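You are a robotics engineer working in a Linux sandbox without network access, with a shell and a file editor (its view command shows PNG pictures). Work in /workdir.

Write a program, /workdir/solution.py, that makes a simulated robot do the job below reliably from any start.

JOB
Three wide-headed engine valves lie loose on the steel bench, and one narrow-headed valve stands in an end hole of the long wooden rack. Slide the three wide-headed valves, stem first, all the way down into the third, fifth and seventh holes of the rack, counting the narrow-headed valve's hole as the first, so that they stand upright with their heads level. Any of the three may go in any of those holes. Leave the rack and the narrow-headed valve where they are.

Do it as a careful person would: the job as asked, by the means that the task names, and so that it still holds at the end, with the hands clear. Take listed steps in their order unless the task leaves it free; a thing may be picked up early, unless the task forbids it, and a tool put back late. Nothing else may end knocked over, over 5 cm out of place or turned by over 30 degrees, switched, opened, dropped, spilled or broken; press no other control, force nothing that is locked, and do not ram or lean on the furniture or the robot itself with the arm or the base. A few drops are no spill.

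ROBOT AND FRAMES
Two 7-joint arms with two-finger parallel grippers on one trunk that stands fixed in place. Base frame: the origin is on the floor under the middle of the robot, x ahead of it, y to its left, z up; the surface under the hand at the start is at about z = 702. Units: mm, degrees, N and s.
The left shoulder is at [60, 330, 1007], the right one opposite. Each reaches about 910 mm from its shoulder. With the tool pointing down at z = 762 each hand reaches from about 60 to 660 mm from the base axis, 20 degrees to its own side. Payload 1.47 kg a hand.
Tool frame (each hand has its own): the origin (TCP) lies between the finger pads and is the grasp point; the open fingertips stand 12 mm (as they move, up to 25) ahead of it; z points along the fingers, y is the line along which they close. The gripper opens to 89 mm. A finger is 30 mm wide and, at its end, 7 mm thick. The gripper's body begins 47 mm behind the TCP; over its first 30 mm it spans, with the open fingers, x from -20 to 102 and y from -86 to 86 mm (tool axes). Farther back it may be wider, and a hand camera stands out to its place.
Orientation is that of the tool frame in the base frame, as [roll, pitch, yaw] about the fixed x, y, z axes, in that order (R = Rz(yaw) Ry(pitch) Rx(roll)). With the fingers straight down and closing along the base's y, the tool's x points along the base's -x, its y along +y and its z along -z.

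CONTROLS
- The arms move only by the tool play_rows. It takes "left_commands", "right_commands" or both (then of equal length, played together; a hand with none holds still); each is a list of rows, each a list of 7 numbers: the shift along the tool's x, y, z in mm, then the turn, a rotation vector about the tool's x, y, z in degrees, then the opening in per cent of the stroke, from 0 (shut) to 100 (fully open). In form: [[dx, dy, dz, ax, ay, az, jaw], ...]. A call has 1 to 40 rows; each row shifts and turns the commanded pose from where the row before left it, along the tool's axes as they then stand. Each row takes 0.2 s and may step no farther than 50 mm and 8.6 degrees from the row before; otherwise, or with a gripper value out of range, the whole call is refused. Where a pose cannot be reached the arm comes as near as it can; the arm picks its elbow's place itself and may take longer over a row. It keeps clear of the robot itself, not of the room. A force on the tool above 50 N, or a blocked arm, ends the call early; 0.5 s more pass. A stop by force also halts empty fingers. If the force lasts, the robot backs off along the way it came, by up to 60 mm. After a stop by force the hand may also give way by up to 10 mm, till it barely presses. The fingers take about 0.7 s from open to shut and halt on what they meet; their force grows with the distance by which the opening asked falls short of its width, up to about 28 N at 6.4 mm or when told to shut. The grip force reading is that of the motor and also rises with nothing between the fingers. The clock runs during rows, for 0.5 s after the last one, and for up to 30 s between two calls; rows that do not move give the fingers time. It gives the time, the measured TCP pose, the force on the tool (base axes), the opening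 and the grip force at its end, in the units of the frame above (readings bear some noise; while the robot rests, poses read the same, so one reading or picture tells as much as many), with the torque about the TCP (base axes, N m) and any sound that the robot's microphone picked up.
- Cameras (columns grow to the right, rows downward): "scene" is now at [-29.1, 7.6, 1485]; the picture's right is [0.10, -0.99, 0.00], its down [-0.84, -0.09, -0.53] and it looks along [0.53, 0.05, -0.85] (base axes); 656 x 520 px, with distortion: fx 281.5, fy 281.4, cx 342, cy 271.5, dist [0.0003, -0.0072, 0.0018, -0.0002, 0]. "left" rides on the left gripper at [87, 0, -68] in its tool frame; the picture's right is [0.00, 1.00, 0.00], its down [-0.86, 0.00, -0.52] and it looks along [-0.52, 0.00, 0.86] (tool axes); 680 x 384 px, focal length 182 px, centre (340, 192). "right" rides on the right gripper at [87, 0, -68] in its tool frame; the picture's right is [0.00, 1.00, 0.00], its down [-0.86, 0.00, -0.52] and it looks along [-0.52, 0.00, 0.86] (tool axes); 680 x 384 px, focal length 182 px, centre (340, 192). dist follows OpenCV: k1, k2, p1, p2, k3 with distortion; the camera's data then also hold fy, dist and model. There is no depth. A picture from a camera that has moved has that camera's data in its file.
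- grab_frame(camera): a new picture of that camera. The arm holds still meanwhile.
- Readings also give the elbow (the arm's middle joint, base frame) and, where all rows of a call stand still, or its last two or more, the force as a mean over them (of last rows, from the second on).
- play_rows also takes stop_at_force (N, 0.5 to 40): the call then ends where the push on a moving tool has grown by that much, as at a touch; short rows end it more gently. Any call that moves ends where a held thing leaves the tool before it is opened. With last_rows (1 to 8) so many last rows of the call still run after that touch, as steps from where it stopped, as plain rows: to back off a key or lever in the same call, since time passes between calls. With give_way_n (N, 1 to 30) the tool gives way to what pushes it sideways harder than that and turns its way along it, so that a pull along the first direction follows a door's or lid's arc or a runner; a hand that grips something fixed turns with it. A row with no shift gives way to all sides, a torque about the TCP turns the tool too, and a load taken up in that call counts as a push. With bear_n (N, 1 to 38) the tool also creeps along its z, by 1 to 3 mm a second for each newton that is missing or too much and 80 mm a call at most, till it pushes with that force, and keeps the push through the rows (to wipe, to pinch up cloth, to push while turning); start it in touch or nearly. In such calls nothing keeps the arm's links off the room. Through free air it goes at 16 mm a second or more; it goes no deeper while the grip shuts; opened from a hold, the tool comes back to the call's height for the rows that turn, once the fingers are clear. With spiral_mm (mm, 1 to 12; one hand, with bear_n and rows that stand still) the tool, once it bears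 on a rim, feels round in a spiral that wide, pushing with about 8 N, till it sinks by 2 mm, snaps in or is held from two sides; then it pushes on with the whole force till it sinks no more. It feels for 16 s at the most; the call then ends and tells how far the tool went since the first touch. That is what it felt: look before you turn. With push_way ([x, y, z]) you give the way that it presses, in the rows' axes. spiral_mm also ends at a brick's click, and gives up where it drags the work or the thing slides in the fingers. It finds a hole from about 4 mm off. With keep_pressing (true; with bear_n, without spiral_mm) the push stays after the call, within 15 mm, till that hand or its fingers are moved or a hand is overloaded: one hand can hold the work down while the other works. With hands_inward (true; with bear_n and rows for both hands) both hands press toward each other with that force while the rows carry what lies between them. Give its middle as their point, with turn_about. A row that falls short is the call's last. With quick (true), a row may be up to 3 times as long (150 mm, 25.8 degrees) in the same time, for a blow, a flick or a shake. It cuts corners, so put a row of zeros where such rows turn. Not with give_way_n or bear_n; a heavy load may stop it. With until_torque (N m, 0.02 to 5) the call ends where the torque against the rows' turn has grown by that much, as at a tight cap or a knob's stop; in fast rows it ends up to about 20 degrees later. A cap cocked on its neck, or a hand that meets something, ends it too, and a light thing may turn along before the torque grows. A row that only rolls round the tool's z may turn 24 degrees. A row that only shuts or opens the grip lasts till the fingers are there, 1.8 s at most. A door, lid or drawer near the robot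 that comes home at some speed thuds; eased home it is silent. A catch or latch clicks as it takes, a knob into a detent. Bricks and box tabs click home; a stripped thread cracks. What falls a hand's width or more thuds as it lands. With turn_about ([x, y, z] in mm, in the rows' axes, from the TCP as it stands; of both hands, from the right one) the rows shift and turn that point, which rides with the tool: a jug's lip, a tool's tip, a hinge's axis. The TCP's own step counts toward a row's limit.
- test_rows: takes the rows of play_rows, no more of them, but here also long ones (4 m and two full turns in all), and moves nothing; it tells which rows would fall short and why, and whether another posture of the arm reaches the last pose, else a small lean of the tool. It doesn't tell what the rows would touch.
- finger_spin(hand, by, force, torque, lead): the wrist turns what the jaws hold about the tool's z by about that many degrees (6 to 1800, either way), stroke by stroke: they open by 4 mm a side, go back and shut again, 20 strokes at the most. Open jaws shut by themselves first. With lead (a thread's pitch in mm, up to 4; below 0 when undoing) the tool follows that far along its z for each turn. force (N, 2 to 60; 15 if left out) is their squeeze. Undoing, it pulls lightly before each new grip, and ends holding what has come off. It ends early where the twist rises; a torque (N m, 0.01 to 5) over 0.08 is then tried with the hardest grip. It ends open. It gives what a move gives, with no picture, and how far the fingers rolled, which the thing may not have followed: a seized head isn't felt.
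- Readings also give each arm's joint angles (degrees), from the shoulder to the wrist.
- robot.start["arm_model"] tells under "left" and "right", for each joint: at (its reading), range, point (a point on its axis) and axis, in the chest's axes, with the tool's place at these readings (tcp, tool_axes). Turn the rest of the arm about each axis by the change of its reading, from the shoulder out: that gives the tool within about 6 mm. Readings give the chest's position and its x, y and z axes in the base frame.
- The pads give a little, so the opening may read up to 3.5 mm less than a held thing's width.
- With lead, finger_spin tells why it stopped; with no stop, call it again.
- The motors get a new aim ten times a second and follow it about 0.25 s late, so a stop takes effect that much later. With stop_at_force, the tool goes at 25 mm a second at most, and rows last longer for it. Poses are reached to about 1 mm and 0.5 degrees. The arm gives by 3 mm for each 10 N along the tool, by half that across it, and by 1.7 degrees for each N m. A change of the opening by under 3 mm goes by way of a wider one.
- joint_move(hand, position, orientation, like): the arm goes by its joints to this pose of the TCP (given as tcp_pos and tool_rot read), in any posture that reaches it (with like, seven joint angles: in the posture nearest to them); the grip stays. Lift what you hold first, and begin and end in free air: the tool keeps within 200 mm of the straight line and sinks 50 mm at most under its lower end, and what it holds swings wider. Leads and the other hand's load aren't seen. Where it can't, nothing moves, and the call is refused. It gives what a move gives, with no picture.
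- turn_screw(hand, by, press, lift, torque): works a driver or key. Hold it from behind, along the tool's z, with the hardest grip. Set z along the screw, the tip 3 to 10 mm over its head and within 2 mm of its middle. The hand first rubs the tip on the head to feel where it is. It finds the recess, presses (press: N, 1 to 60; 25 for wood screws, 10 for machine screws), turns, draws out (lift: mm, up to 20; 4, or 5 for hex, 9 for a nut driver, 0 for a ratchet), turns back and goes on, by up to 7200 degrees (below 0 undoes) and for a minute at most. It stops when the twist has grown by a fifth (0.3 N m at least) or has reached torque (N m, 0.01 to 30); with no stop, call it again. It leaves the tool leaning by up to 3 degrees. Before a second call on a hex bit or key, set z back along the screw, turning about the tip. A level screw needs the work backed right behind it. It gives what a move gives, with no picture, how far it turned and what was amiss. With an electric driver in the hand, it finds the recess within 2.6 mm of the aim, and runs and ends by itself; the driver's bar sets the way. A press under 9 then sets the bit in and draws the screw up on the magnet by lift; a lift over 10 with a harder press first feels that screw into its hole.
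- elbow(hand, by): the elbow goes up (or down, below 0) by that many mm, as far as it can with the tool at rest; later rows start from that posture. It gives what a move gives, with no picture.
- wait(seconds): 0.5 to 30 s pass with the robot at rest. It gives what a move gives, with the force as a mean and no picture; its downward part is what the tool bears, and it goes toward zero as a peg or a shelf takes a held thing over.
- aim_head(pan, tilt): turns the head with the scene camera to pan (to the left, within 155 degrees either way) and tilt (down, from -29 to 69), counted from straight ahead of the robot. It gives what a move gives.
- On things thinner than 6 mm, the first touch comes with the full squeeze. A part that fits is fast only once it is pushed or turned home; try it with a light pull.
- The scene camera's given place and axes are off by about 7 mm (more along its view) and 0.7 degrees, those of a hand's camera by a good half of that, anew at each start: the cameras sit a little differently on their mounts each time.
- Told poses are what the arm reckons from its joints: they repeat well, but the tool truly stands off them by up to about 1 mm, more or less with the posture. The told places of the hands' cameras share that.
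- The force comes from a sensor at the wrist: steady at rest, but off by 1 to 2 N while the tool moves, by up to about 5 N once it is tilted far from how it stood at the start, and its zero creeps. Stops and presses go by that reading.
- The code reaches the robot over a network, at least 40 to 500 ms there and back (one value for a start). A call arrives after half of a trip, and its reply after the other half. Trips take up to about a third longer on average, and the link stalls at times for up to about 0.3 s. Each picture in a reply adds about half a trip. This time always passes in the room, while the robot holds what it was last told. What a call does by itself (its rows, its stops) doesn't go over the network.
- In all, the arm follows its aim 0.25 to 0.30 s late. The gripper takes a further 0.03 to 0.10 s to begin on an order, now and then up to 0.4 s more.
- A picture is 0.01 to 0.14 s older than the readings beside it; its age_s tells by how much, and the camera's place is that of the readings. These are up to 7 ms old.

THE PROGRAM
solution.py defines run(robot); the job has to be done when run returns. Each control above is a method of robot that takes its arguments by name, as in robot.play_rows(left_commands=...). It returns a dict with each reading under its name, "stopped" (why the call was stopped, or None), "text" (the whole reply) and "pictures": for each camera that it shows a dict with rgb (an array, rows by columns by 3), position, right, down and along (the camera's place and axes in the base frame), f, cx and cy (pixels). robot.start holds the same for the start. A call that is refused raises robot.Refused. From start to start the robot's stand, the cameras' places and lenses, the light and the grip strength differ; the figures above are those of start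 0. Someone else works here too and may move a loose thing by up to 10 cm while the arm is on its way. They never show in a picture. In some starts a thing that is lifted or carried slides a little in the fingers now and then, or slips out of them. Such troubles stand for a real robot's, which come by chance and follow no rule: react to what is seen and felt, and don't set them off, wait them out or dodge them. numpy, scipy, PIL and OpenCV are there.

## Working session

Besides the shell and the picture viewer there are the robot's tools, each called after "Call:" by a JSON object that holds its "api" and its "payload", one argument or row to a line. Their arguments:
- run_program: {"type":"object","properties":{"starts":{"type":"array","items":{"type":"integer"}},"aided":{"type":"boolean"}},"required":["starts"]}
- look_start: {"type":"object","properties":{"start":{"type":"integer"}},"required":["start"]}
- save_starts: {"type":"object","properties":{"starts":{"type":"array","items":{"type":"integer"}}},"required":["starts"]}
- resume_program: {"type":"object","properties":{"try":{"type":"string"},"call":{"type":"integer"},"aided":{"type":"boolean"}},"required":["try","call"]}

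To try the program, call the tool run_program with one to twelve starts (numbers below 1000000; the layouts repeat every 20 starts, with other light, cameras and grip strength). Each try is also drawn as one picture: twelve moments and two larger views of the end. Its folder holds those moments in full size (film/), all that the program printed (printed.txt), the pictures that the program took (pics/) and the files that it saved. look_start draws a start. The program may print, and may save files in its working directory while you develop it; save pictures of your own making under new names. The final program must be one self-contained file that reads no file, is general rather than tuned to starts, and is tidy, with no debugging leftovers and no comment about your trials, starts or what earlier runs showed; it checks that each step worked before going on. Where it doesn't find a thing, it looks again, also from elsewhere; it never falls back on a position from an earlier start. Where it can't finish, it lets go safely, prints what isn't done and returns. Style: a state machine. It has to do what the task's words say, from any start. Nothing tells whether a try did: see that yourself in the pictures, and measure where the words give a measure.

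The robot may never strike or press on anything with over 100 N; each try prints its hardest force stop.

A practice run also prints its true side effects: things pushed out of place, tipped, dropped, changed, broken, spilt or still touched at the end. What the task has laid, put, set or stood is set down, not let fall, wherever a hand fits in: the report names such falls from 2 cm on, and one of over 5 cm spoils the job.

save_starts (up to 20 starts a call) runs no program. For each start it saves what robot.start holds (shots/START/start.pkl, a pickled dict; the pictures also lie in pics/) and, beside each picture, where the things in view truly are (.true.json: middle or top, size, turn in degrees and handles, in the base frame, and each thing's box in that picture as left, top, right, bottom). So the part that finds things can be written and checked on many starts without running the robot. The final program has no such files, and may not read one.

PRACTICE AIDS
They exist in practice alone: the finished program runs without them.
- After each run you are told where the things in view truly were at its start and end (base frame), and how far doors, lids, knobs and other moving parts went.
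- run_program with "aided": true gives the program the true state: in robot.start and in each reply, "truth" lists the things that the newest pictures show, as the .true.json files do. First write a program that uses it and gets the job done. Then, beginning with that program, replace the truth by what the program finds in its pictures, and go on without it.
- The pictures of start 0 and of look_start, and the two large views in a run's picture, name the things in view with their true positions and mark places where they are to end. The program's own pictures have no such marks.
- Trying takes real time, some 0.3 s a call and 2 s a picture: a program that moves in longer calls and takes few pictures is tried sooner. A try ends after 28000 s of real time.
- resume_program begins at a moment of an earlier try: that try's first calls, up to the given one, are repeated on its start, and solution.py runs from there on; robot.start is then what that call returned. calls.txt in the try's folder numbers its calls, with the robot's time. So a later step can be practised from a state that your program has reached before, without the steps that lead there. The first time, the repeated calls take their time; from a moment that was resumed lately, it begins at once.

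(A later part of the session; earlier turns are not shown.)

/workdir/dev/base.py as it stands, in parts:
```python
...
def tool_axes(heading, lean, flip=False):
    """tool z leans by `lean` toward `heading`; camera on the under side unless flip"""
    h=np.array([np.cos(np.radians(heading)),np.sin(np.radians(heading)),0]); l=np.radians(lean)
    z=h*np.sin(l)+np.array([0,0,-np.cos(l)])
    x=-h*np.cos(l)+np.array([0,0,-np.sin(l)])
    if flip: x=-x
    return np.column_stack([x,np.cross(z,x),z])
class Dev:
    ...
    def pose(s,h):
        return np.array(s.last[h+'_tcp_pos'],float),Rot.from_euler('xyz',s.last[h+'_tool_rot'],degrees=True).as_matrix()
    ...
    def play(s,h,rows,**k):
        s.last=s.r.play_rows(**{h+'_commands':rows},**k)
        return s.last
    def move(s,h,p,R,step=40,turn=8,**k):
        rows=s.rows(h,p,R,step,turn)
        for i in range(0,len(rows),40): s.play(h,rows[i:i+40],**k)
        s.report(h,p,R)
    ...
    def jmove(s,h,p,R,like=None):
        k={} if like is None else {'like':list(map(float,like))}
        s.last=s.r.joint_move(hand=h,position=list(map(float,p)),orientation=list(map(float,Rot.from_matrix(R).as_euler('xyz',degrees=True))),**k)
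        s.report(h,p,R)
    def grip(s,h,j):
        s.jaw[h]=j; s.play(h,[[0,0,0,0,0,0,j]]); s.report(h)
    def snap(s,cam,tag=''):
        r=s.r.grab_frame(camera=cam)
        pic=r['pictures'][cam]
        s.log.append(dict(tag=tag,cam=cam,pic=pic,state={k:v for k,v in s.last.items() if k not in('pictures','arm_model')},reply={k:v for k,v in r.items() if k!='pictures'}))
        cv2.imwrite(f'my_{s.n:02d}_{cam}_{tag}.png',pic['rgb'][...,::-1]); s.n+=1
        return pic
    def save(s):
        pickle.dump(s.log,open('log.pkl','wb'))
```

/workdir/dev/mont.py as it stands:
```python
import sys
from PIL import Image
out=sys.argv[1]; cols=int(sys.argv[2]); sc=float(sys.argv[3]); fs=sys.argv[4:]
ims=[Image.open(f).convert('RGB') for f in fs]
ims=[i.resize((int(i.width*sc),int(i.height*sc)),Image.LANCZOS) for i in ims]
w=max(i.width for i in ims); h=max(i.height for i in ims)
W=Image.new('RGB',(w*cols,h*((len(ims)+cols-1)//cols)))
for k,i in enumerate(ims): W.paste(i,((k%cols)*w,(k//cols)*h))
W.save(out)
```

Call:
{"api": "run_program", "payload": {
  "starts": [0,1,2,3,4,5,6,7],
  "aided": true
}}

```text
start 0: the program ran to its end; ended at 88 s after 78 calls; force stops 0; side effects: none; picture: runs/005_start0/film.png
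truly, at the start (base frame, mm): inlet valve middle [354.0, 67.0, 714.0], turned -64.0 degrees; rack hole 3 top [480.0, 20.0, 710.0], turned 180.0 degrees; inlet valve middle [354.0, -53.0, 714.0], turned -64.0 degrees; rack hole 5 top [480.0, -76.0, 710.0], turned 180.0 degrees; inlet valve middle [354.0, -173.0, 714.0], turned -64.0 degrees; rack hole 7 top [480.0, -172.0, 710.0], turned 180.0 degrees; exhaust valve middle [480.0, 116.0, 775.0], turned 180.0 degrees; cam bearing cap middle [565.0, 193.0, 713.0], turned -178.0 degrees; cam bearing cap middle [568.0, 151.0, 713.0], turned -179.0 degrees; valve stem seal middle [565.0, 246.0, 712.0], turned 180.0 degrees; valve stem seal middle [534.0, 246.0, 712.0], turned 180.0 degrees; valve stem seal middle [596.0, 246.0, 712.0], turned 180.0 degrees; valve stem seal middle [549.0, 270.0, 712.0], turned 180.0 degrees; cam bearing cap middle [563.0, 109.0, 713.0], turned 179.0 degrees; valve stem seal middle [581.0, 270.0, 712.0], turned 180.0 degrees; seal tray middle [565.0, 270.0, 709.0], turned 180.0 degrees
truly, at the end (base frame, mm): inlet valve middle [481.0, 20.0, 775.0], turned 162.0 degrees; rack hole 3 top [480.0, 20.0, 710.0], turned 180.0 degrees; inlet valve middle [367.0, -60.0, 714.0], turned 143.0 degrees; rack hole 5 top [480.0, -76.0, 710.0], turned 180.0 degrees; inlet valve middle [567.0, -168.0, 767.0], turned 93.0 degrees; rack hole 7 top [480.0, -172.0, 710.0], turned 180.0 degrees; wooden valve rack middle [480.0, -52.0, 727.0], turned 180.0 degrees; exhaust valve middle [480.0, 116.0, 775.0], turned 180.0 degrees; cam bearing cap middle [565.0, 25.0, 713.0], turned 180.0 degrees; cam bearing cap middle [567.0, 67.0, 713.0], turned 179.0 degrees; cam bearing cap middle [563.0, 109.0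, 713.0], turned 179.0 degrees; cam bearing cap middle [568.0, 151.0, 713.0], turned -179.0 degrees; cream rag middle [752.0, -221.0, 838.0], its own corners [[763.0, -170.0, 820.0], [694.0, -195.0, 843.0], [739.0, -261.0, 815.0], [801.0, -225.0, 834.0]], 53% lying open; third valve guide middle [787.0, -318.0, 839.0], slid to 0.0 (shut 0.0, open 1.0); second valve guide middle [782.0, -269.0, 839.0], slid to 0.0 (shut 0.0, open 1.0); fourth valve guide middle [793.0, -366.0, 839.0], slid to 0.0 (shut 0.0, open 1.0)
truly, parts that move: fourth valve guide slides from 0 (shut) to 1 (open) mm: 0 at the start, 0 to 0 on the way, 0 at the end; second valve guide slides from 0 (shut) to 1 (open) mm: 0 at the start, 0 to 0 on the way, 0 at the end; third valve guide slides from 0 (shut) to 1 (open) mm: 0 at the start, 0 to 0 on the way, 0 at the end

start 1: the program ran to its end; ended at 109 s after 101 calls; force stops 0; side effects: none; picture: runs/005_start1/film.png
truly, at the start (base frame, mm): inlet valve middle [404.0, 167.0, 714.0], turned -64.0 degrees; rack hole 3 top [530.0, 120.0, 710.0], turned 180.0 degrees; inlet valve middle [404.0, 47.0, 714.0], turned -64.0 degrees; rack hole 5 top [530.0, 24.0, 710.0], turned 180.0 degrees; inlet valve middle [404.0, -73.0, 714.0], turned -64.0 degrees; rack hole 7 top [530.0, -72.0, 710.0], turned 180.0 degrees; exhaust valve middle [530.0, 216.0, 775.0], turned 180.0 degrees; wooden valve rack middle [530.0, 48.0, 727.0], turned 180.0 degrees; cream rag middle [802.0, -121.0, 838.0], its own corners [[813.0, -70.0, 820.0], [744.0, -95.0, 843.0], [789.0, -161.0, 815.0], [851.0, -125.0, 834.0]], 53% lying open; cam bearing cap middle [618.0, 251.0, 713.0], turned -179.0 degrees; valve stem seal middle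 [584.0, 346.0, 712.0], turned 180.0 degrees; cam bearing cap middle [615.0, 293.0, 713.0], turned -178.0 degrees; cam bearing cap middle [613.0, 209.0, 713.0], turned 179.0 degrees; cam bearing cap middle [617.0, 167.0, 713.0], turned 179.0 degrees; valve stem seal middle [615.0, 346.0, 712.0], turned 180.0 degrees; valve stem seal middle [599.0, 370.0, 712.0], turned 180.0 degrees
truly, at the end (base frame, mm): inlet valve middle [531.0, 120.0, 775.0], turned 162.0 degrees; rack hole 3 top [530.0, 120.0, 710.0], turned 180.0 degrees; inlet valve middle [531.0, 24.0, 775.0], turned 162.0 degrees; rack hole 5 top [530.0, 24.0, 710.0], turned 180.0 degrees; inlet valve middle [531.0, -71.0, 775.0], turned 162.0 degrees; rack hole 7 top [530.0, -72.0, 710.0], turned 180.0 degrees; wooden valve rack middle [530.0, 48.0, 727.0], turned 180.0 degrees; exhaust valve middle [530.0, 216.0, 775.0], turned 180.0 degrees; cam bearing cap middle [615.0, 125.0, 713.0], turned 180.0 degrees; fifth valve guide middle [848.0, -315.0, 839.0], slid to 0.0 (shut 0.0, open 1.0); fourth valve guide middle [843.0, -266.0, 839.0], slid to 0.0 (shut 0.0, open 1.0); wire hook middle [610.0, -525.0, 704.0], turned -155.0 degrees; third valve guide middle [837.0, -217.0, 839.0], slid to 0.0 (shut 0.0, open 1.0); cam bearing cap middle [617.0, 167.0, 713.0], turned 179.0 degrees; second valve guide middle [832.0, -169.0, 839.0], slid to 0.0 (shut 0.0, open 1.0); cylinder head middle [854.0, -285.0, 806.0], turned -174.0 degrees
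truly, parts that move: fourth valve guide slides from 0 (shut) to 1 (open) mm: 0 at the start, 0 to 0 on the way, 0 at the end; sixth valve guide slides from 0 (shut) to 1 (open) mm: 0 at the start, 0 to 0 on the way, 0 at the end; second valve guide slides from 0 (shut) to 1 (open) mm: 0 at the start, 0 to 0 on the way, 0 at the end; fifth valve guide slides from 0 (shut) to 1 (open) mm: 0 at the start, 0 to 0 on the way, 0 at the end; third valve guide slides from 0 (shut) to 1 (open) mm: 0 at the start, 0 to 0 on the way, 0 at the end

start 2: the program ran to its end; ended at 98 s after 87 calls; force stops 0; side effects: none; picture: runs/005_start2/film.png
truly, at the start (base frame, mm): inlet valve middle [354.0, 117.0, 714.0], turned -64.0 degrees; rack hole 3 top [480.0, 70.0, 710.0], turned 180.0 degrees; inlet valve middle [354.0, -3.0, 714.0], turned -64.0 degrees; rack hole 5 top [480.0, -26.0, 710.0], turned 180.0 degrees; inlet valve middle [354.0, -123.0, 714.0], turned -64.0 degrees; rack hole 7 top [480.0, -122.0, 710.0], turned 180.0 degrees; exhaust valve middle [480.0, 166.0, 775.0], turned 180.0 degrees; fourth valve guide middle [793.0, -316.0, 839.0], slid to 0.0 (shut 0.0, open 1.0); third valve guide middle [787.0, -268.0, 839.0], slid to 0.0 (shut 0.0, open 1.0); fifth valve guide middle [798.0, -365.0, 839.0], slid to 0.0 (shut 0.0, open 1.0); second valve guide middle [782.0, -219.0, 839.0], slid to 0.0 (shut 0.0, open 1.0); cream rag middle [752.0, -171.0, 838.0], its own corners [[763.0, -120.0, 820.0], [694.0, -145.0, 843.0], [739.0, -211.0, 815.0], [801.0, -175.0, 834.0]], 53% lying open; sixth valve guide middle [803.0, -414.0, 839.0], slid to 0.0 (shut 0.0, open 1.0); cylinder head middle [804.0, -335.0, 806.0], turned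 -174.0 degrees; seventh valve guide middle [808.0, -462.0, 839.0], slid to 0.0 (shut 0.0, open 1.0); cam bearing cap middle [563.0, 159.0, 713.0], turned 179.0 degrees
truly, at the end (base frame, mm): inlet valve middle [481.0, 70.0, 775.0], turned 162.0 degrees; rack hole 3 top [480.0, 70.0, 710.0], turned 180.0 degrees; inlet valve middle [389.0, 40.0, 714.0], turned -139.0 degrees; rack hole 5 top [480.0, -26.0, 710.0], turned 180.0 degrees; inlet valve middle [481.0, -122.0, 775.0], turned 163.0 degrees; rack hole 7 top [480.0, -122.0, 710.0], turned 180.0 degrees; wooden valve rack middle [480.0, -2.0, 727.0], turned 180.0 degrees; exhaust valve middle [480.0, 166.0, 775.0], turned 180.0 degrees; cam bearing cap middle [565.0, 75.0, 713.0], turned 180.0 degrees; cam bearing cap middle [567.0, 117.0, 713.0], turned 179.0 degrees; cam bearing cap middle [563.0, 159.0, 713.0], turned 179.0 degrees; fourth valve guide middle [793.0, -316.0, 839.0], slid to 0.0 (shut 0.0, open 1.0); third valve guide middle [787.0, -268.0, 839.0], slid to 0.0 (shut 0.0, open 1.0); cream rag middle [752.0, -171.0, 838.0], its own corners [[763.0, -120.0, 820.0], [694.0, -145.0, 843.0], [739.0, -211.0, 815.0], [801.0, -175.0, 834.0]], 53% lying open; second valve guide middle [782.0, -219.0, 839.0], slid to 0.0 (shut 0.0, open 1.0); cam bearing cap middle [568.0, 201.0, 713.0], turned -179.0 degrees
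truly, parts that move: fourth valve guide slides from 0 (shut) to 1 (open) mm: 0 at the start, 0 to 0 on the way, 0 at the end; third valve guide slides from 0 (shut) to 1 (open) mm: 0 at the start, 0 to 0 on the way, 0 at the end; fifth valve guide slides from 0 (shut) to 1 (open) mm: 0 at the start, 0 to 0 on the way, 0 at the end; second valve guide slides from 0 (shut) to 1 (open) mm: 0 at the start, 0 to 0 on the way, 0 at the end; sixth valve guide slides from 0 (shut) to 1 (open) mm: 0 at the start, 0 to 0 on the way, 0 at the end; seventh valve guide slides from 0 (shut) to 1 (open) mm: 0 at the start, 0 to 0 on the way, 0 at the end

start 3: the program ran to its end; ended at 110 s after 101 calls; force stops 0; side effects: none; picture: runs/005_start3/film.png
truly, at the start (base frame, mm): inlet valve middle [354.0, 67.0, 714.0], turned -64.0 degrees; rack hole 3 top [480.0, 20.0, 710.0], turned 180.0 degrees; inlet valve middle [354.0, -53.0, 714.0], turned -64.0 degrees; rack hole 5 top [480.0, -76.0, 710.0], turned 180.0 degrees; inlet valve middle [354.0, -173.0, 714.0], turned -64.0 degrees; rack hole 7 top [480.0, -172.0, 710.0], turned 180.0 degrees; exhaust valve middle [480.0, 116.0, 775.0], turned 180.0 degrees; cam bearing cap middle [563.0, 109.0, 713.0], turned 179.0 degrees; cam bearing cap middle [567.0, 67.0, 713.0], turned 179.0 degrees; cam bearing cap middle [568.0, 151.0, 713.0], turned -179.0 degrees; cam bearing cap middle [565.0, 25.0, 713.0], turned 180.0 degrees; cam bearing cap middle [565.0, 193.0, 713.0], turned -178.0 degrees; valve stem seal middle [534.0, 246.0, 712.0], turned 180.0 degrees; wooden valve rack middle [480.0, -52.0, 727.0], turned 180.0 degrees; valve stem seal middle [565.0, 246.0, 712.0], turned 180.0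 degrees; spring retainer middle [670.0, 92.0, 710.0], turned 180.0 degrees
truly, at the end (base frame, mm): inlet valve middle [481.0, 18.0, 775.0], turned 162.0 degrees; rack hole 3 top [480.0, 20.0, 710.0], turned 180.0 degrees; inlet valve middle [481.0, -76.0, 775.0], turned 162.0 degrees; rack hole 5 top [480.0, -76.0, 710.0], turned 180.0 degrees; inlet valve middle [483.0, -172.0, 776.0], turned 162.0 degrees; rack hole 7 top [480.0, -172.0, 710.0], turned 180.0 degrees; wooden valve rack middle [480.0, -52.0, 727.0], turned 180.0 degrees; exhaust valve middle [480.0, 116.0, 775.0], turned 180.0 degrees; cam bearing cap middle [565.0, 25.0, 713.0], turned 180.0 degrees; cam bearing cap middle [567.0, 67.0, 713.0], turned 179.0 degrees; cam bearing cap middle [563.0, 109.0, 713.0], turned 179.0 degrees; cam bearing cap middle [568.0, 151.0, 713.0], turned -179.0 degrees; cream rag middle [752.0, -221.0, 838.0], its own corners [[763.0, -170.0, 820.0], [694.0, -195.0, 843.0], [739.0, -261.0, 815.0], [801.0, -225.0, 834.0]], 53% lying open; third valve guide middle [787.0, -318.0, 839.0], slid to 0.0 (shut 0.0, open 1.0); second valve guide middle [782.0, -269.0, 839.0], slid to 0.0 (shut 0.0, open 1.0); fourth valve guide middle [793.0, -366.0, 839.0], slid to 0.0 (shut 0.0, open 1.0)
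truly, parts that move: fourth valve guide slides from 0 (shut) to 1 (open) mm: 0 at the start, 0 to 0 on the way, 0 at the end; sixth valve guide slides from 0 (shut) to 1 (open) mm: 0 at the start, 0 to 0 on the way, 0 at the end; second valve guide slides from 0 (shut) to 1 (open) mm: 0 at the start, 0 to 0 on the way, 0 at the end; third valve guide slides from 0 (shut) to 1 (open) mm: 0 at the start, 0 to 0 on the way, 0 at the end

start 4: the program ran to its end; ended at 92 s after 78 calls; force stops 0; side effects: valve on the floor; picture: runs/005_start4/film.png
truly, at the start (base frame, mm): inlet valve middle [404.0, 167.0, 714.0], turned -64.0 degrees; rack hole 3 top [530.0, 120.0, 710.0], turned 180.0 degrees; inlet valve middle [404.0, 47.0, 714.0], turned -64.0 degrees; rack hole 5 top [530.0, 24.0, 710.0], turned 180.0 degrees; inlet valve middle [404.0, -73.0, 714.0], turned -64.0 degrees; rack hole 7 top [530.0, -72.0, 710.0], turned 180.0 degrees; exhaust valve middle [530.0, 216.0, 775.0], turned 180.0 degrees; cream rag middle [802.0, -121.0, 838.0], its own corners [[813.0, -70.0, 820.0], [744.0, -95.0, 843.0], [789.0, -161.0, 815.0], [851.0, -125.0, 834.0]], 53% lying open; second valve guide middle [832.0, -169.0, 839.0], slid to 0.0 (shut 0.0, open 1.0); third valve guide middle [837.0, -218.0, 839.0], slid to 0.0 (shut 0.0, open 1.0); fourth valve guide middle [843.0, -266.0, 839.0], slid to 0.0 (shut 0.0, open 1.0); valve stem seal middle [584.0, 346.0, 712.0], turned 180.0 degrees; cam bearing cap middle [616.0, 293.0, 713.0], turned -178.0 degrees; cam bearing cap middle [618.0, 251.0, 713.0], turned -179.0 degrees; fifth valve guide middle [848.0, -315.0, 839.0], slid to 0.0 (shut 0.0, open 1.0); cam bearing cap middle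 [613.0, 209.0, 713.0], turned 179.0 degrees
truly, at the end (base frame, mm): inlet valve middle [531.0, 119.0, 775.0], turned 162.0 degrees; rack hole 3 top [530.0, 120.0, 710.0], turned 180.0 degrees; rack hole 5 top [530.0, 24.0, 710.0], turned 180.0 degrees; inlet valve middle [491.0, -128.0, 714.0], turned -11.0 degrees; rack hole 7 top [530.0, -72.0, 710.0], turned 180.0 degrees; wooden valve rack middle [530.0, 48.0, 727.0], turned 180.0 degrees; exhaust valve middle [530.0, 216.0, 775.0], turned 180.0 degrees; cam bearing cap middle [615.0, 125.0, 713.0], turned 180.0 degrees; fifth valve guide middle [848.0, -315.0, 839.0], slid to 0.0 (shut 0.0, open 1.0); fourth valve guide middle [843.0, -266.0, 839.0], slid to 0.0 (shut 0.0, open 1.0); wire hook middle [610.0, -525.0, 704.0], turned -155.0 degrees; sixth valve guide middle [853.0, -364.0, 839.0], slid to 0.0 (shut 0.0, open 1.0); third valve guide middle [837.0, -218.0, 839.0], slid to 0.0 (shut 0.0, open 1.0); cam bearing cap middle [617.0, 167.0, 713.0], turned 179.0 degrees; second valve guide middle [832.0, -169.0, 839.0], slid to 0.0 (shut 0.0, open 1.0); cylinder head middle [854.0, -285.0, 806.0], turned -174.0 degrees
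truly, parts that move: second valve guide slides from 0 (shut) to 1 (open) mm: 0 at the start, 0 to 0 on the way, 0 at the end; third valve guide slides from 0 (shut) to 1 (open) mm: 0 at the start, 0 to 0 on the way, 0 at the end; fourth valve guide slides from 0 (shut) to 1 (open) mm: 0 at the start, 0 to 0 on the way, 0 at the end; fifth valve guide slides from 0 (shut) to 1 (open) mm: 0 at the start, 0 to 0 on the way, 0 at the end; sixth valve guide slides from 0 (shut) to 1 (open) mm: 0 at the start, 0 to 0 on the way, 0 at the end

start 5: the program ran to its end; ended at 152 s after 101 calls; force stops 0; side effects: none; picture: runs/005_start5/film.png
truly, at the start (base frame, mm): inlet valve middle [354.0, 117.0, 714.0], turned -64.0 degrees; rack hole 3 top [480.0, 70.0, 710.0], turned 180.0 degrees; inlet valve middle [354.0, -3.0, 714.0], turned -64.0 degrees; rack hole 5 top [480.0, -26.0, 710.0], turned 180.0 degrees; inlet valve middle [354.0, -123.0, 714.0], turned -64.0 degrees; rack hole 7 top [480.0, -122.0, 710.0], turned 180.0 degrees; exhaust valve middle [480.0, 166.0, 775.0], turned 180.0 degrees; cream rag middle [752.0, -171.0, 838.0], its own corners [[763.0, -120.0, 820.0], [694.0, -145.0, 843.0], [739.0, -211.0, 815.0], [801.0, -175.0, 834.0]], 53% lying open; third valve guide middle [787.0, -268.0, 839.0], slid to 0.0 (shut 0.0, open 1.0); second valve guide middle [782.0, -219.0, 839.0], slid to 0.0 (shut 0.0, open 1.0); fourth valve guide middle [793.0, -316.0, 839.0], slid to 0.0 (shut 0.0, open 1.0); fifth valve guide middle [798.0, -365.0, 839.0], slid to 0.0 (shut 0.0, open 1.0); cylinder head middle [804.0, -335.0, 806.0], turned -174.0 degrees; sixth valve guide middle [803.0, -414.0, 839.0], slid to 0.0 (shut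 0.0, open 1.0); seventh valve guide middle [808.0, -462.0, 839.0], slid to 0.0 (shut 0.0, open 1.0); valve stem seal middle [534.0, 296.0, 712.0], turned 180.0 degrees
truly, at the end (base frame, mm): inlet valve middle [480.0, 70.0, 775.0], turned 162.0 degrees; rack hole 3 top [480.0, 70.0, 710.0], turned 180.0 degrees; inlet valve middle [482.0, -27.0, 775.0], turned 162.0 degrees; rack hole 5 top [480.0, -26.0, 710.0], turned 180.0 degrees; inlet valve middle [477.0, -120.0, 776.0], turned 162.0 degrees; rack hole 7 top [480.0, -122.0, 710.0], turned 180.0 degrees; wooden valve rack middle [480.0, -2.0, 727.0], turned 180.0 degrees; exhaust valve middle [480.0, 166.0, 775.0], turned 180.0 degrees; cam bearing cap middle [565.0, 75.0, 713.0], turned 180.0 degrees; cam bearing cap middle [567.0, 117.0, 713.0], turned 179.0 degrees; cam bearing cap middle [563.0, 159.0, 713.0], turned 179.0 degrees; fourth valve guide middle [793.0, -316.0, 839.0], slid to 0.0 (shut 0.0, open 1.0); third valve guide middle [787.0, -268.0, 839.0], slid to 0.0 (shut 0.0, open 1.0); cream rag middle [752.0, -171.0, 838.0], its own corners [[763.0, -120.0, 820.0], [694.0, -145.0, 843.0], [739.0, -211.0, 815.0], [801.0, -175.0, 834.0]], 53% lying open; fifth valve guide middle [798.0, -365.0, 839.0], slid to 0.0 (shut 0.0, open 1.0); second valve guide middle [782.0, -219.0, 839.0], slid to 0.0 (shut 0.0, open 1.0)
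truly, parts that move: third valve guide slides from 0 (shut) to 1 (open) mm: 0 at the start, 0 to 0 on the way, 0 at the end; second valve guide slides from 0 (shut) to 1 (open) mm: 0 at the start, 0 to 0 on the way, 0 at the end; fourth valve guide slides from 0 (shut) to 1 (open) mm: 0 at the start, 0 to 0 on the way, 0 at the end; fifth valve guide slides from 0 (shut) to 1 (open) mm: 0 at the start, 0 to 0 on the way, 0 at the end; sixth valve guide slides from 0 (shut) to 1 (open) mm: 0 at the start, 0 to 0 on the way, 0 at the end; seventh valve guide slides from 0 (shut) to 1 (open) mm: 0 at the start, 0 to 0 on the way, 0 at the end

start 6: the program ran to its end; ended at 128 s after 101 calls; force stops 0; side effects: none; picture: runs/005_start6/film.png
truly, at the start (base frame, mm): inlet valve middle [354.0, 67.0, 714.0], turned -64.0 degrees; rack hole 3 top [480.0, 20.0, 710.0], turned 180.0 degrees; inlet valve middle [354.0, -53.0, 714.0], turned -64.0 degrees; rack hole 5 top [480.0, -76.0, 710.0], turned 180.0 degrees; inlet valve middle [354.0, -173.0, 714.0], turned -64.0 degrees; rack hole 7 top [480.0, -172.0, 710.0], turned 180.0 degrees; exhaust valve middle [480.0, 116.0, 775.0], turned 180.0 degrees; cam bearing cap middle [567.0, 67.0, 713.0], turned 179.0 degrees; cam bearing cap middle [563.0, 109.0, 713.0], turned 179.0 degrees; cam bearing cap middle [565.0, 25.0, 713.0], turned 180.0 degrees; cam bearing cap middle [568.0, 151.0, 713.0], turned -179.0 degrees; wooden valve rack middle [480.0, -52.0, 727.0], turned 180.0 degrees; cam bearing cap middle [565.0, 193.0, 713.0], turned -178.0 degrees; spring retainer middle [670.0, 92.0, 710.0], turned 180.0 degrees; valve stem seal middle [534.0, 246.0, 712.0], turned 180.0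 degrees; spring retainer middle [668.0, 137.0, 710.0], turned 180.0 degrees
truly, at the end (base frame, mm): inlet valve middle [481.0, 21.0, 775.0], turned 162.0 degrees; rack hole 3 top [480.0, 20.0, 710.0], turned 180.0 degrees; inlet valve middle [480.0, -76.0, 775.0], turned 161.0 degrees; rack hole 5 top [480.0, -76.0, 710.0], turned 180.0 degrees; inlet valve middle [480.0, -171.0, 775.0], turned 162.0 degrees; rack hole 7 top [480.0, -172.0, 710.0], turned 180.0 degrees; wooden valve rack middle [480.0, -52.0, 727.0], turned 180.0 degrees; exhaust valve middle [480.0, 116.0, 775.0], turned 180.0 degrees; cam bearing cap middle [565.0, 25.0, 713.0], turned 180.0 degrees; cam bearing cap middle [567.0, 67.0, 713.0], turned 179.0 degrees; cam bearing cap middle [563.0, 109.0, 713.0], turned 179.0 degrees; cam bearing cap middle [568.0, 151.0, 713.0], turned -179.0 degrees; cream rag middle [752.0, -221.0, 838.0], its own corners [[763.0, -170.0, 820.0], [694.0, -195.0, 843.0], [739.0, -261.0, 815.0], [801.0, -225.0, 834.0]], 53% lying open; third valve guide middle [787.0, -318.0, 839.0], slid to 0.0 (shut 0.0, open 1.0); second valve guide middle [782.0, -269.0, 839.0], slid to 0.0 (shut 0.0, open 1.0); fourth valve guide middle [793.0, -366.0, 839.0], slid to 0.0 (shut 0.0, open 1.0)
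truly, parts that move: fourth valve guide slides from 0 (shut) to 1 (open) mm: 0 at the start, 0 to 0 on the way, 0 at the end; sixth valve guide slides from 0 (shut) to 1 (open) mm: 0 at the start, 0 to 0 on the way, 0 at the end; second valve guide slides from 0 (shut) to 1 (open) mm: 0 at the start, 0 to 0 on the way, 0 at the end; third valve guide slides from 0 (shut) to 1 (open) mm: 0 at the start, 0 to 0 on the way, 0 at the end

start 7: the program ran to its end; ended at 102 s after 87 calls; force stops 0; side effects: none; picture: runs/005_start7/film.png
truly, at the start (base frame, mm): inlet valve middle [404.0, 167.0, 714.0], turned -64.0 degrees; rack hole 3 top [530.0, 120.0, 710.0], turned 180.0 degrees; inlet valve middle [404.0, 47.0, 714.0], turned -64.0 degrees; rack hole 5 top [530.0, 24.0, 710.0], turned 180.0 degrees; inlet valve middle [404.0, -73.0, 714.0], turned -64.0 degrees; rack hole 7 top [530.0, -72.0, 710.0], turned 180.0 degrees; exhaust valve middle [530.0, 216.0, 775.0], turned 180.0 degrees; cam bearing cap middle [613.0, 209.0, 713.0], turned 179.0 degrees; cam bearing cap middle [618.0, 251.0, 713.0], turned -179.0 degrees; cam bearing cap middle [617.0, 167.0, 713.0], turned 179.0 degrees; cam bearing cap middle [616.0, 293.0, 713.0], turned -178.0 degrees; wooden valve rack middle [530.0, 48.0, 727.0], turned 180.0 degrees; cream rag middle [802.0, -121.0, 838.0], its own corners [[813.0, -70.0, 820.0], [744.0, -95.0, 843.0], [789.0, -161.0, 815.0], [851.0, -125.0, 834.0]], 53% lying open; cam bearing cap middle [615.0, 125.0, 713.0], turned 180.0 degrees; valve stem seal middle [584.0, 346.0, 712.0], turned 180.0 degrees; third valve guide middle [837.0, -218.0, 839.0], slid to 0.0 (shut 0.0, open 1.0)
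truly, at the end (base frame, mm): inlet valve middle [433.0, 168.0, 714.0], turned -67.0 degrees; rack hole 3 top [530.0, 120.0, 710.0], turned 180.0 degrees; inlet valve middle [529.0, 25.0, 775.0], turned 162.0 degrees; rack hole 5 top [530.0, 24.0, 710.0], turned 180.0 degrees; inlet valve middle [533.0, -73.0, 776.0], turned 162.0 degrees; rack hole 7 top [530.0, -72.0, 710.0], turned 180.0 degrees; wooden valve rack middle [530.0, 48.0, 727.0], turned 180.0 degrees; exhaust valve middle [530.0, 216.0, 775.0], turned 180.0 degrees; cam bearing cap middle [615.0, 125.0, 713.0], turned 180.0 degrees; fifth valve guide middle [848.0, -315.0, 839.0], slid to 0.0 (shut 0.0, open 1.0); fourth valve guide middle [843.0, -266.0, 839.0], slid to 0.0 (shut 0.0, open 1.0); wire hook middle [610.0, -525.0, 704.0], turned -155.0 degrees; sixth valve guide middle [853.0, -364.0, 839.0], slid to 0.0 (shut 0.0, open 1.0); third valve guide middle [837.0, -218.0, 839.0], slid to 0.0 (shut 0.0, open 1.0); cam bearing cap middle [617.0, 167.0, 713.0], turned 179.0 degrees; second valve guide middle [832.0, -169.0, 839.0], slid to 0.0 (shut 0.0, open 1.0)
truly, parts that move: third valve guide slides from 0 (shut) to 1 (open) mm: 0 at the start, 0 to 0 on the way, 0 at the end; fourth valve guide slides from 0 (shut) to 1 (open) mm: 0 at the start, 0 to 0 on the way, 0 at the end; sixth valve guide slides from 0 (shut) to 1 (open) mm: 0 at the start, 0 to 0 on the way, 0 at the end; second valve guide slides from 0 (shut) to 1 (open) mm: 0 at the start, 0 to 0 on the way, 0 at the end; fifth valve guide slides from 0 (shut) to 1 (open) mm: 0 at the start, 0 to 0 on the way, 0 at the end
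```

```bash
cd /workdir/runs; for s in 0 2 4 7; do echo "== $s"; sed -e 's/J \[[^]]*\]//' -e 's/along.normal.y//' -e 's/stopped in row.*/STOP/' -e 's/ None//' -e 's/\.0\b//g' 005_start$s/log.txt | awk '/valves|LOST|^\[/{print substr($0,1,150);next} {if (match($0,/\[[^]]*\]/)){r=substr($0,RSTART+1,RLENGTH-2); split(r,a," "); if (a[1]*a[1]>4||a[2]*a[2]>4||$1=="out") print}}'; done; for s in 1 3 5 6; do echo "== $s"; grep -E "valves" 005_start$s/log.txt | sed 's/\.0\b//g'| cut -c1-120;  grep -E "^  (in|out)" 005_start$s/log.txt | sed -e 's/J .*//' -e 's/along.normal.y//'; done
```

```text
== 0
valves [([354, 67, 714], -64), ([354, -53, 714], -64), ([354, -173, 714], -64)] [([480, -52, 727], 180)]
  out t=35.3  [ -0.8 -60.4   0.2] c [481, 20, 775] tilt 0 open 39.6 0 
valves [([354, -53, 714], -64), ([354, -173, 714], -64)] [([480, -52, 727], 180)]
  rolled t=60.9  [ 83.9 -24.7  -7. ] c [371, -61, 714] tilt 83 open 0 22.3 
LOST
valves [([367, -60, 714], 143), ([354, -173, 714], -64)] [([480, -52, 727], 180)]
  above t=80.2  [ 78.8 -99.4   7.4] c [579, -166, 772] tilt 170 open 0 22.1 
  obs t=81.2  [ 84.2 -88.5   5.5] c [567, -168, 767] tilt 180 open 0 22.6  STOP
LOST
[([481, 20, 775], 0), ([367, -60, 714], 83), ([567, -168, 767], 180)]
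== 2
valves [([354, 117, 714], -64), ([354, -3, 714], -64), ([354, -123, 714], -64)] [([480, -2, 727], 180)]
  out t=35  [ -0.6 -60.2   1. ] c [481, 70, 775] tilt 0 open 39.5 0.1 
valves [([354, -3, 714], -64), ([354, -123, 714], -64)] [([480, -2, 727], 180)]
  lift90 t=58  [  6.3 -61.8 -11.8] c [352, 9, 742] tilt 88 open 6.8 0.1 
  rolled t=59.1  [ 33.5 -97.8 -25.1] c [389, 40, 714] tilt 83 open 0 21.6  STOP
LOST
valves [([389, 40, 714], -139), ([354, -123, 714], -64)] [([480, -2, 727], 180)]
  out t=90.9  [ -1.1 -60.5  -0.3] c [481, -122, 775] tilt 0 open 39.5 0.1 
[([481, 70, 775], 0), ([389, 40, 714], 83), ([481, -122, 775], 0)]
== 4
valves [([404, 167, 714], -64), ([404, 47, 714], -64), ([404, -73, 714], -64)] [([530, 48, 727], 180)]
  out t=36.5  [  0.6 -60.9   0.2] c [531, 119, 775] tilt 0 open 39.6 0.1 
valves [([404, 47, 714], -64), ([404, -73, 714], -64)] [([530, 48, 727], 180)]
  above t=57.1  [  75.4 -133.3   71.6] c [531, 119, 775] tilt 0 open 0 22.4  STOP
  obs t=59  [  75.4 -134.8   70.6] c [531, 119, 775] tilt 0 open 0 22.9 
LOST
valves [([404, -73, 714], -64)] [([530, 48, 727], 180)]
  rolled t=84.7  [ 82.9 -95.1 -54.6] c [491, -128, 714] tilt 83 open 0 20.4  STOP
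LOST
[([531, 119, 775], 0), ([491, -128, 714], 83)]
== 7
valves [([404, 167, 714], -64), ([404, 47, 714], -64), ([404, -73, 714], -64)] [([530, 48, 727], 180)]
  lift40 t=19.6  [ 34.8 -35.5  -1.3] c [434, 168, 714] tilt 83 open 0 16.3 
  lift90 t=20.6  [ 33.1 -44.7   1.1] c [433, 168, 714] tilt 83 open 0 20.8  STOP
  rolled t=22.9  [ 36.3 -37.1   2. ] c [433, 168, 714] tilt 83 open 0 21.2 
LOST
valves [([433, 168, 714], -67), ([404, 47, 714], -64), ([404, -73, 714], -64)] [([530, 48, 727], 180)]
  out t=54.9  [  2.7 -58.2   1.2] c [529, 25, 775] tilt 0 open 39.4 0 
valves [([433, 168, 714], -67), ([404, -73, 714], -64)] [([530, 48, 727], 180)]
  rolled t=81  [-3.2 -3.1 -0.1] c [401, -74, 802] tilt 1 open 7.5 27.7 
  above t=84  [-3.6 -3.3  0.1] c [533, -72, 854] tilt 1 open 7.5 27.8 
  obs t=85.8  [-3.5 -3.4 -0.3] c [533, -72, 854] tilt 1 open 7.5 28 
  near t=87.1  [-3.  -3.2 -0.1] c [531, -72, 831] tilt 0 open 7.5 28.3 
  in t=91.2  [-3.9 -3.2  0.1] c [529, -72, 776] tilt 0 open 7.5 27.2 
  open t=92.9  [-3.9 -7.1 -0.8] c [533, -73, 776] tilt 3 open 39.4 0.1 
  out t=94.2  [ -3.3 -67.2  -1.1] c [533, -73, 776] tilt 3 open 39.4 0 
[([433, 168, 714], 83), ([529, 25, 775], 0), ([533, -73, 776], 3)]
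== 1
valves [([404, 167, 714], -64), ([404, 47, 714], -64), ([404, -73, 714], -64)] [([530, 48, 727], 180)]
valves [([404, 47, 714], -64), ([404, -73, 714], -64)] [([530, 48, 727], 180)]
valves [([404, -73, 714], -64)] [([530, 48, 727], 180)]
  in t=32.1  [ 0.2 -1.4 -0.3] c [531.0, 120.0, 775.0] tilt 0 open 7.6 28.2 
  out t=34.9  [ -2.  -60.6   0.8] c [531.0, 120.0, 775.0] tilt 0 open 39.5 0.1 
  in t=61.8  [-0.8 -0.7  0.6] c [531.0, 25.0, 776.0] tilt 0 open 7.6 27.9 
  out t=64.3  [  0.1 -62.4   0.4] c [532.0, 24.0, 775.0] tilt 0 open 39.5 0.1 
  in t=99.0  [ 0.1 -1.1  0.2] c [531.0, -72.0, 775.0] tilt 0 open 7.6 28.2 
  out t=101.7  [  0.4 -61.5   0.7] c [531.0, -71.0, 775.0] tilt 0 open 39.5 0.0 
== 3
valves [([354, 67, 714], -64), ([354, -53, 714], -64), ([354, -173, 714], -64)] [([480, -52, 727], 180)]
valves [([354, -53, 714], -64), ([354, -173, 714], -64)] [([480, -52, 727], 180)]
valves [([354, -173, 714], -64)] [([480, -52, 727], 180)]
  in t=29.2  [-0.7  0.3 -1.5] c [480.0, 18.0, 776.0] tilt 1 open 7.6 27.8 
  out t=31.9  [ -0.2 -61.3  -0.8] c [481.0, 18.0, 775.0] tilt 0 open 39.6 0.1 
  in t=68.6  [-2.6 -1.3  0.2] c [480.0, -76.0, 776.0] tilt 0 open 7.6 28.4 
  out t=72.2  [ -3.  -62.   -1.2] c [481.0, -76.0, 775.0] tilt 0 open 39.6 0.1 
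  in t=100.8  [-1.1 -1.4  0.9] c [479.0, -172.0, 775.0] tilt 0 open 7.6 28.4 
  out t=103.5  [ -3.2 -65.3  -0.4] c [483.0, -172.0, 776.0] tilt 3 open 39.6 0.1 
== 5
valves [([354, 117, 714], -64), ([354, -3, 714], -64), ([354, -123, 714], -64)] [([480, -2, 727], 180)]
valves [([354, -3, 714], -64), ([354, -123, 714], -64)] [([480, -2, 727], 180)]
valves [([354, -123, 714], -64)] [([480, -2, 727], 180)]
  in t=40.7  [-0.2  0.7  0.1] c [480.0, 70.0, 776.0] tilt 0 open 7.6 28.2 
  out t=45.0  [  0.9 -59.5   0.9] c [480.0, 70.0, 775.0] tilt 0 open 39.6 0.1 
  in t=93.4  [ 0.4 -0.6 -0. ] c [482.0, -27.0, 775.0] tilt 0 open 7.6 28.1 
  out t=97.6  [  0.8 -60.9  -1.4] c [482.0, -27.0, 775.0] tilt 0 open 39.6 0.1 
  in t=137.2  [-0.4  0.3 -0.2] c [480.0, -122.0, 776.0] tilt 0 open 7.6 28.2 
  out t=141.3  [  0.9 -56.5   1.9] c [477.0, -120.0, 776.0] tilt 3 open 39.6 0.0 
== 6
valves [([354, 67, 714], -64), ([354, -53, 714], -64), ([354, -173, 714], -64)] [([480, -52, 727], 180)]
valves [([354, -53, 714], -64), ([354, -173, 714], -64)] [([480, -52, 727], 180)]
valves [([354, -173, 714], -64)] [([480, -52, 727], 180)]
  in t=36.1  [-1.1 -0.5  0.2] c [481.0, 21.0, 776.0] tilt 0 open 7.5 19.9 
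  out t=39.4  [  0.5 -60.6   0.7] c [481.0, 21.0, 775.0] tilt 0 open 39.6 0.0 
  in t=80.3  [ 0.3  0.8 -0.7] c [480.0, -77.0, 775.0] tilt 0 open 7.5 19.9 
  out t=83.6  [ -1.5 -59.8  -0.9] c [480.0, -76.0, 775.0] tilt 0 open 39.6 0.0 
  in t=116.9  [-0.2 -0.3 -1. ] c [481.0, -172.0, 776.0] tilt 0 open 7.5 20.4 
  out t=120.2  [  0.9 -59.8  -0.8] c [480.0, -171.0, 775.0] tilt 0 open 39.6 0.0 
```

```bash
cd /workdir/runs; f(){ sed -n "$2" 005_start$1/log.txt | sed -e 's/J \[[^]]*\]//' -e 's/along.normal.y//' -e 's/ None//' -e 's/\.0\b//g' | cut -c1-230; }; f 7 2,3p; echo; f 0 13,24p; echo; f 2 13,16p; echo; f 4 13,17p;  python3 /workdir/dev/mont.py /tmp/a.png 2 1 005_start7/my_0[1-3]*.png 005_start2/my_*scene_lost.png
```

```text
  grip t=18.2  [ 0.2 -0.2 -0.2] c [404, 167, 714] tilt 83 open 7.5 27.9 
  lift40 t=19.6  [ 34.8 -35.5  -1.3] c [434, 168, 714] tilt 83 open 0 16.3 

  grip t=56.5  [-0.6 -0.5  0.3] c [354, -53, 714] tilt 83 open 7.6 27.5 
  lift40 t=57.6  [-0.9 -0.6  0.8] c [352, -53, 753] tilt 83 open 7.6 27.8 
  lift90 t=58.6  [-0.4 -0.3  0.6] c [354, -54, 804] tilt 83 open 7.6 28.3 
  rolled t=60.9  [ 83.9 -24.7  -7. ] c [371, -61, 714] tilt 83 open 0 22.3 
LOST
valves [([367, -60, 714], 143), ([354, -173, 714], -64)] [([480, -52, 727], 180)]
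  grip t=72.8  [-0.6 -0.7  0. ] c [354, -173, 714] tilt 83 open 7.6 27.4 
  lift40 t=74  [-0.8 -1.   0.1] c [353, -172, 753] tilt 82 open 7.6 27.7 
  lift90 t=75.1  [-0.5 -0.1  0.4] c [353, -173, 804] tilt 84 open 7.6 27.5 
  rolled t=77.4  [-0.9 -1.3 -0.6] c [348, -174, 798] tilt 2 open 7.6 27.9 
  above t=80.2  [ 78.8 -99.4   7.4] c [579, -166, 772] tilt 170 open 0 22.1 
  obs t=81.2  [ 84.2 -88.5   5.5] c [567, -168, 767] tilt 180 open 0 22.6  stopped in row 1 (left hand): the held thing left the tool; the commanded pose is now the measured one

  grip t=55.5  [ 0.4 -0.5 -0.2] c [354, -3, 714] tilt 83 open 7.5 28.5 
  lift40 t=56.9  [-0.5 -0.7 -0.1] c [354, -3, 753] tilt 83 open 7.5 27.7 
  lift90 t=58  [  6.3 -61.8 -11.8] c [352, 9, 742] tilt 88 open 6.8 0.1 
  rolled t=59.1  [ 33.5 -97.8 -25.1] c [389, 40, 714] tilt 83 open 0 21.6  stopped in row 3 (left hand): the held thing left the tool; the commanded pose is now the measured one

  grip t=49.8  [ 0.1 -0.2 -0. ] c [404, 47, 714] tilt 83 open 7.7 27.3 
  lift40 t=51.1  [ 0.2 -0.8 -0.6] c [404, 47, 753] tilt 83 open 7.7 27.9 
  lift90 t=52.3  [ 0.1 -0.4 -0.5] c [404, 48, 803] tilt 83 open 7.7 27.5 
  rolled t=54.7  [ 0.7 -0.9  0.2] c [397, 48, 797] tilt 1 open 7.7 28.1 
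  above t=57.1  [  75.4 -133.3   71.6] c [531, 119, 775] tilt 0 open 0 22.4  stopped in row 1 (right hand): the held thing left the tool; the commanded pose is now the measured one
```

View /tmp/a.png

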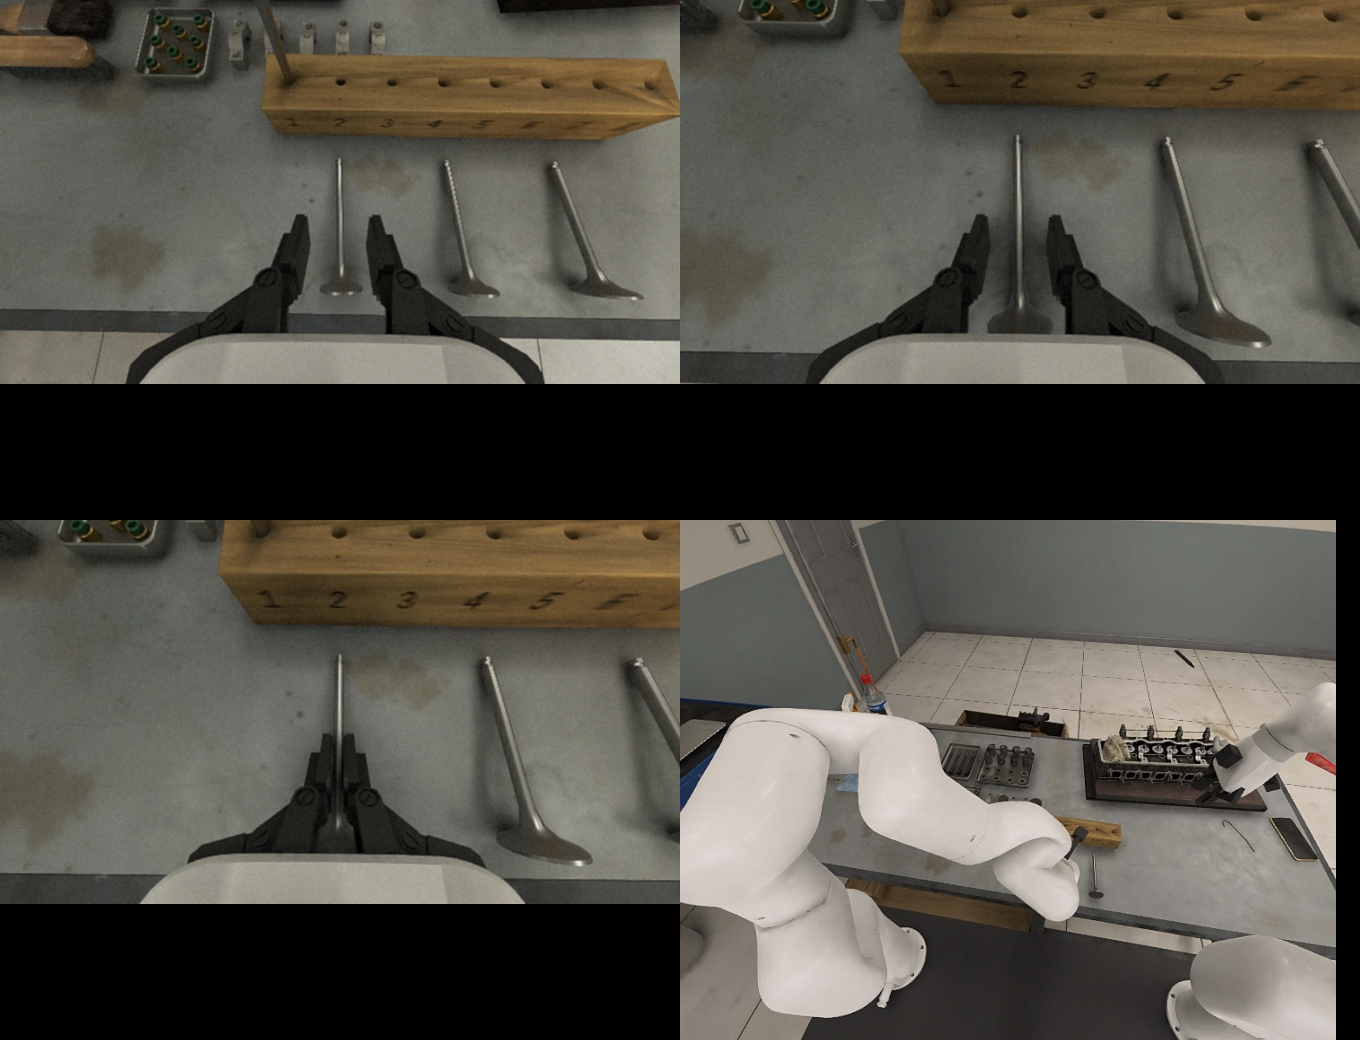

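```bash
cd /workdir/dev; cat > e4.py <<'EOF'
import builtins
LOG=open('log.txt','w')
def print(*a): builtins.print(*a,file=LOG,flush=True)
def valves(r): return [t for t in r['truth'] if t['name']=='inlet valve']
LEAN=3; DH=36
def run(robot):
    np.set_printoptions(precision=1,suppress=True)
    d=Dev(robot); d.report=lambda *a,**k:None
    st={}
    def inhand(h,tag):
        p,R=d.pose(h); vs=valves(d.last)
        if not vs: print(tag,'not seen'); return False
        v=min(vs,key=lambda t:np.linalg.norm(t['centre']-p))
        c=R.T@(v['centre']-p)
        if tag=='grip': st['c']=c; st['t']=d.last['clock']
        tilt=np.degrees(np.arccos(-(R@st['s'])[2]))
        print(f"  {tag} t={d.last['clock']-st['t']:.1f} dxyz",c-st['c'],'c',v['centre'],'tilt',v['tilt'],round(tilt),'open',d.last[h+'_opening'],d.last[h+'_finger_force'],'J',d.last[h+'_joint angles'],d.last['stopped'])
        return d.last[h+'_opening']>4 and np.linalg.norm(c-st['c'])<45
    try:
        th=robot.start['truth']
        cs=sorted([t['centre'] for t in th if t['name']=='inlet valve'],key=lambda c:-c[1])
        Rg=tool_axes(0,LEAN,True); Ri=tool_axes(0,83-LEAN); cur=None
        s=np.array([np.sin(np.radians(83)),0,-np.cos(np.radians(83))]); st['s']=Rg.T@s
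        for c in cs:
            c=np.array(c)
            h,o,sg=('right','left',1) if c[1]>20 else ('left','right',-1)
            if cur!=h:
                if cur: d.move(cur,[400,330*sg,970],Rg)
                d.jmove(o,[480,380*sg,980],tool_axes(-90*sg,20),like=[10,5,-20,128,50,70,45])
                d.jmove(h,[c[0]-10,c[1]-60*sg,930],Rg,like=[20,10,20,125,-10,60,45])
                cur=h
            d.jaw[h]=40
            d.move(h,[c[0]-25,c[1],800],Rg); d.snap(h,'pre')
            vs=[t for t in valves(d.log[-1]['reply']) if t['tilt']>45]
            c=np.array(min(vs,key=lambda t:np.linalg.norm(t['centre']-c))['centre'])
            print('valve',c)
            p=c+s*(DH-65.5); p[2]=702+1.5+25*np.cos(np.radians(LEAN))+15*np.sin(np.radians(LEAN))
            d.move(h,p+[0,0,15],Rg)
            d.move(h,p,Rg,step=5,stop_at_force=4); d.snap(h,'at')
            d.grip(h,0); d.snap(h,'grip'); inhand(h,'grip')
            Rm=tool_axes(0,41,True); Rn=tool_axes(0,41)
            ok=True
            for tag,dp,R in [('lift20',[0,0,20],Rg),('lift40',[0,0,40],Rg),('lift90',[0,0,100],Rg),('pitch',[20,0,120],Rm),('roll',None,None),('upright',[60,0,150],Ri),('carry',[150,0,160],Ri),('stay',[150,0,160],Ri),('down',[150,0,140],Ri),('side',[150,20,140],Ri),('back',[60,0,150],Ri),('unpitch',[20,0,120],Rn),('unroll',None,None),('flat',[0,0,60],Rg),('low',[0,0,4],Rg)]:
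                if tag=='roll': d.play(h,[[0,0,0,0,0,-22.5*sg,0]]*8)
                elif tag=='unroll': d.play(h,[[0,0,0,0,0,22.5*sg,0]]*8)
                else: d.move(h,p+dp,R,stop_at_force=4) if tag=='low' else d.move(h,p+dp,R)
                if not inhand(h,tag): ok=False; print('LOST'); break
                if tag=='carry': d.snap(h,tag)
            d.grip(h,40)
            q,R=d.pose(h); d.move(h,[q[0],q[1],900],R)
            if not ok: d.jmove(h,[c[0]-10,c[1],930],Rg,like=[20,10,20,125,-10,60,45])
    finally:
        d.save()
EOF
cat base.py e4.py > ../solution.py
```

```text
(no output)
```

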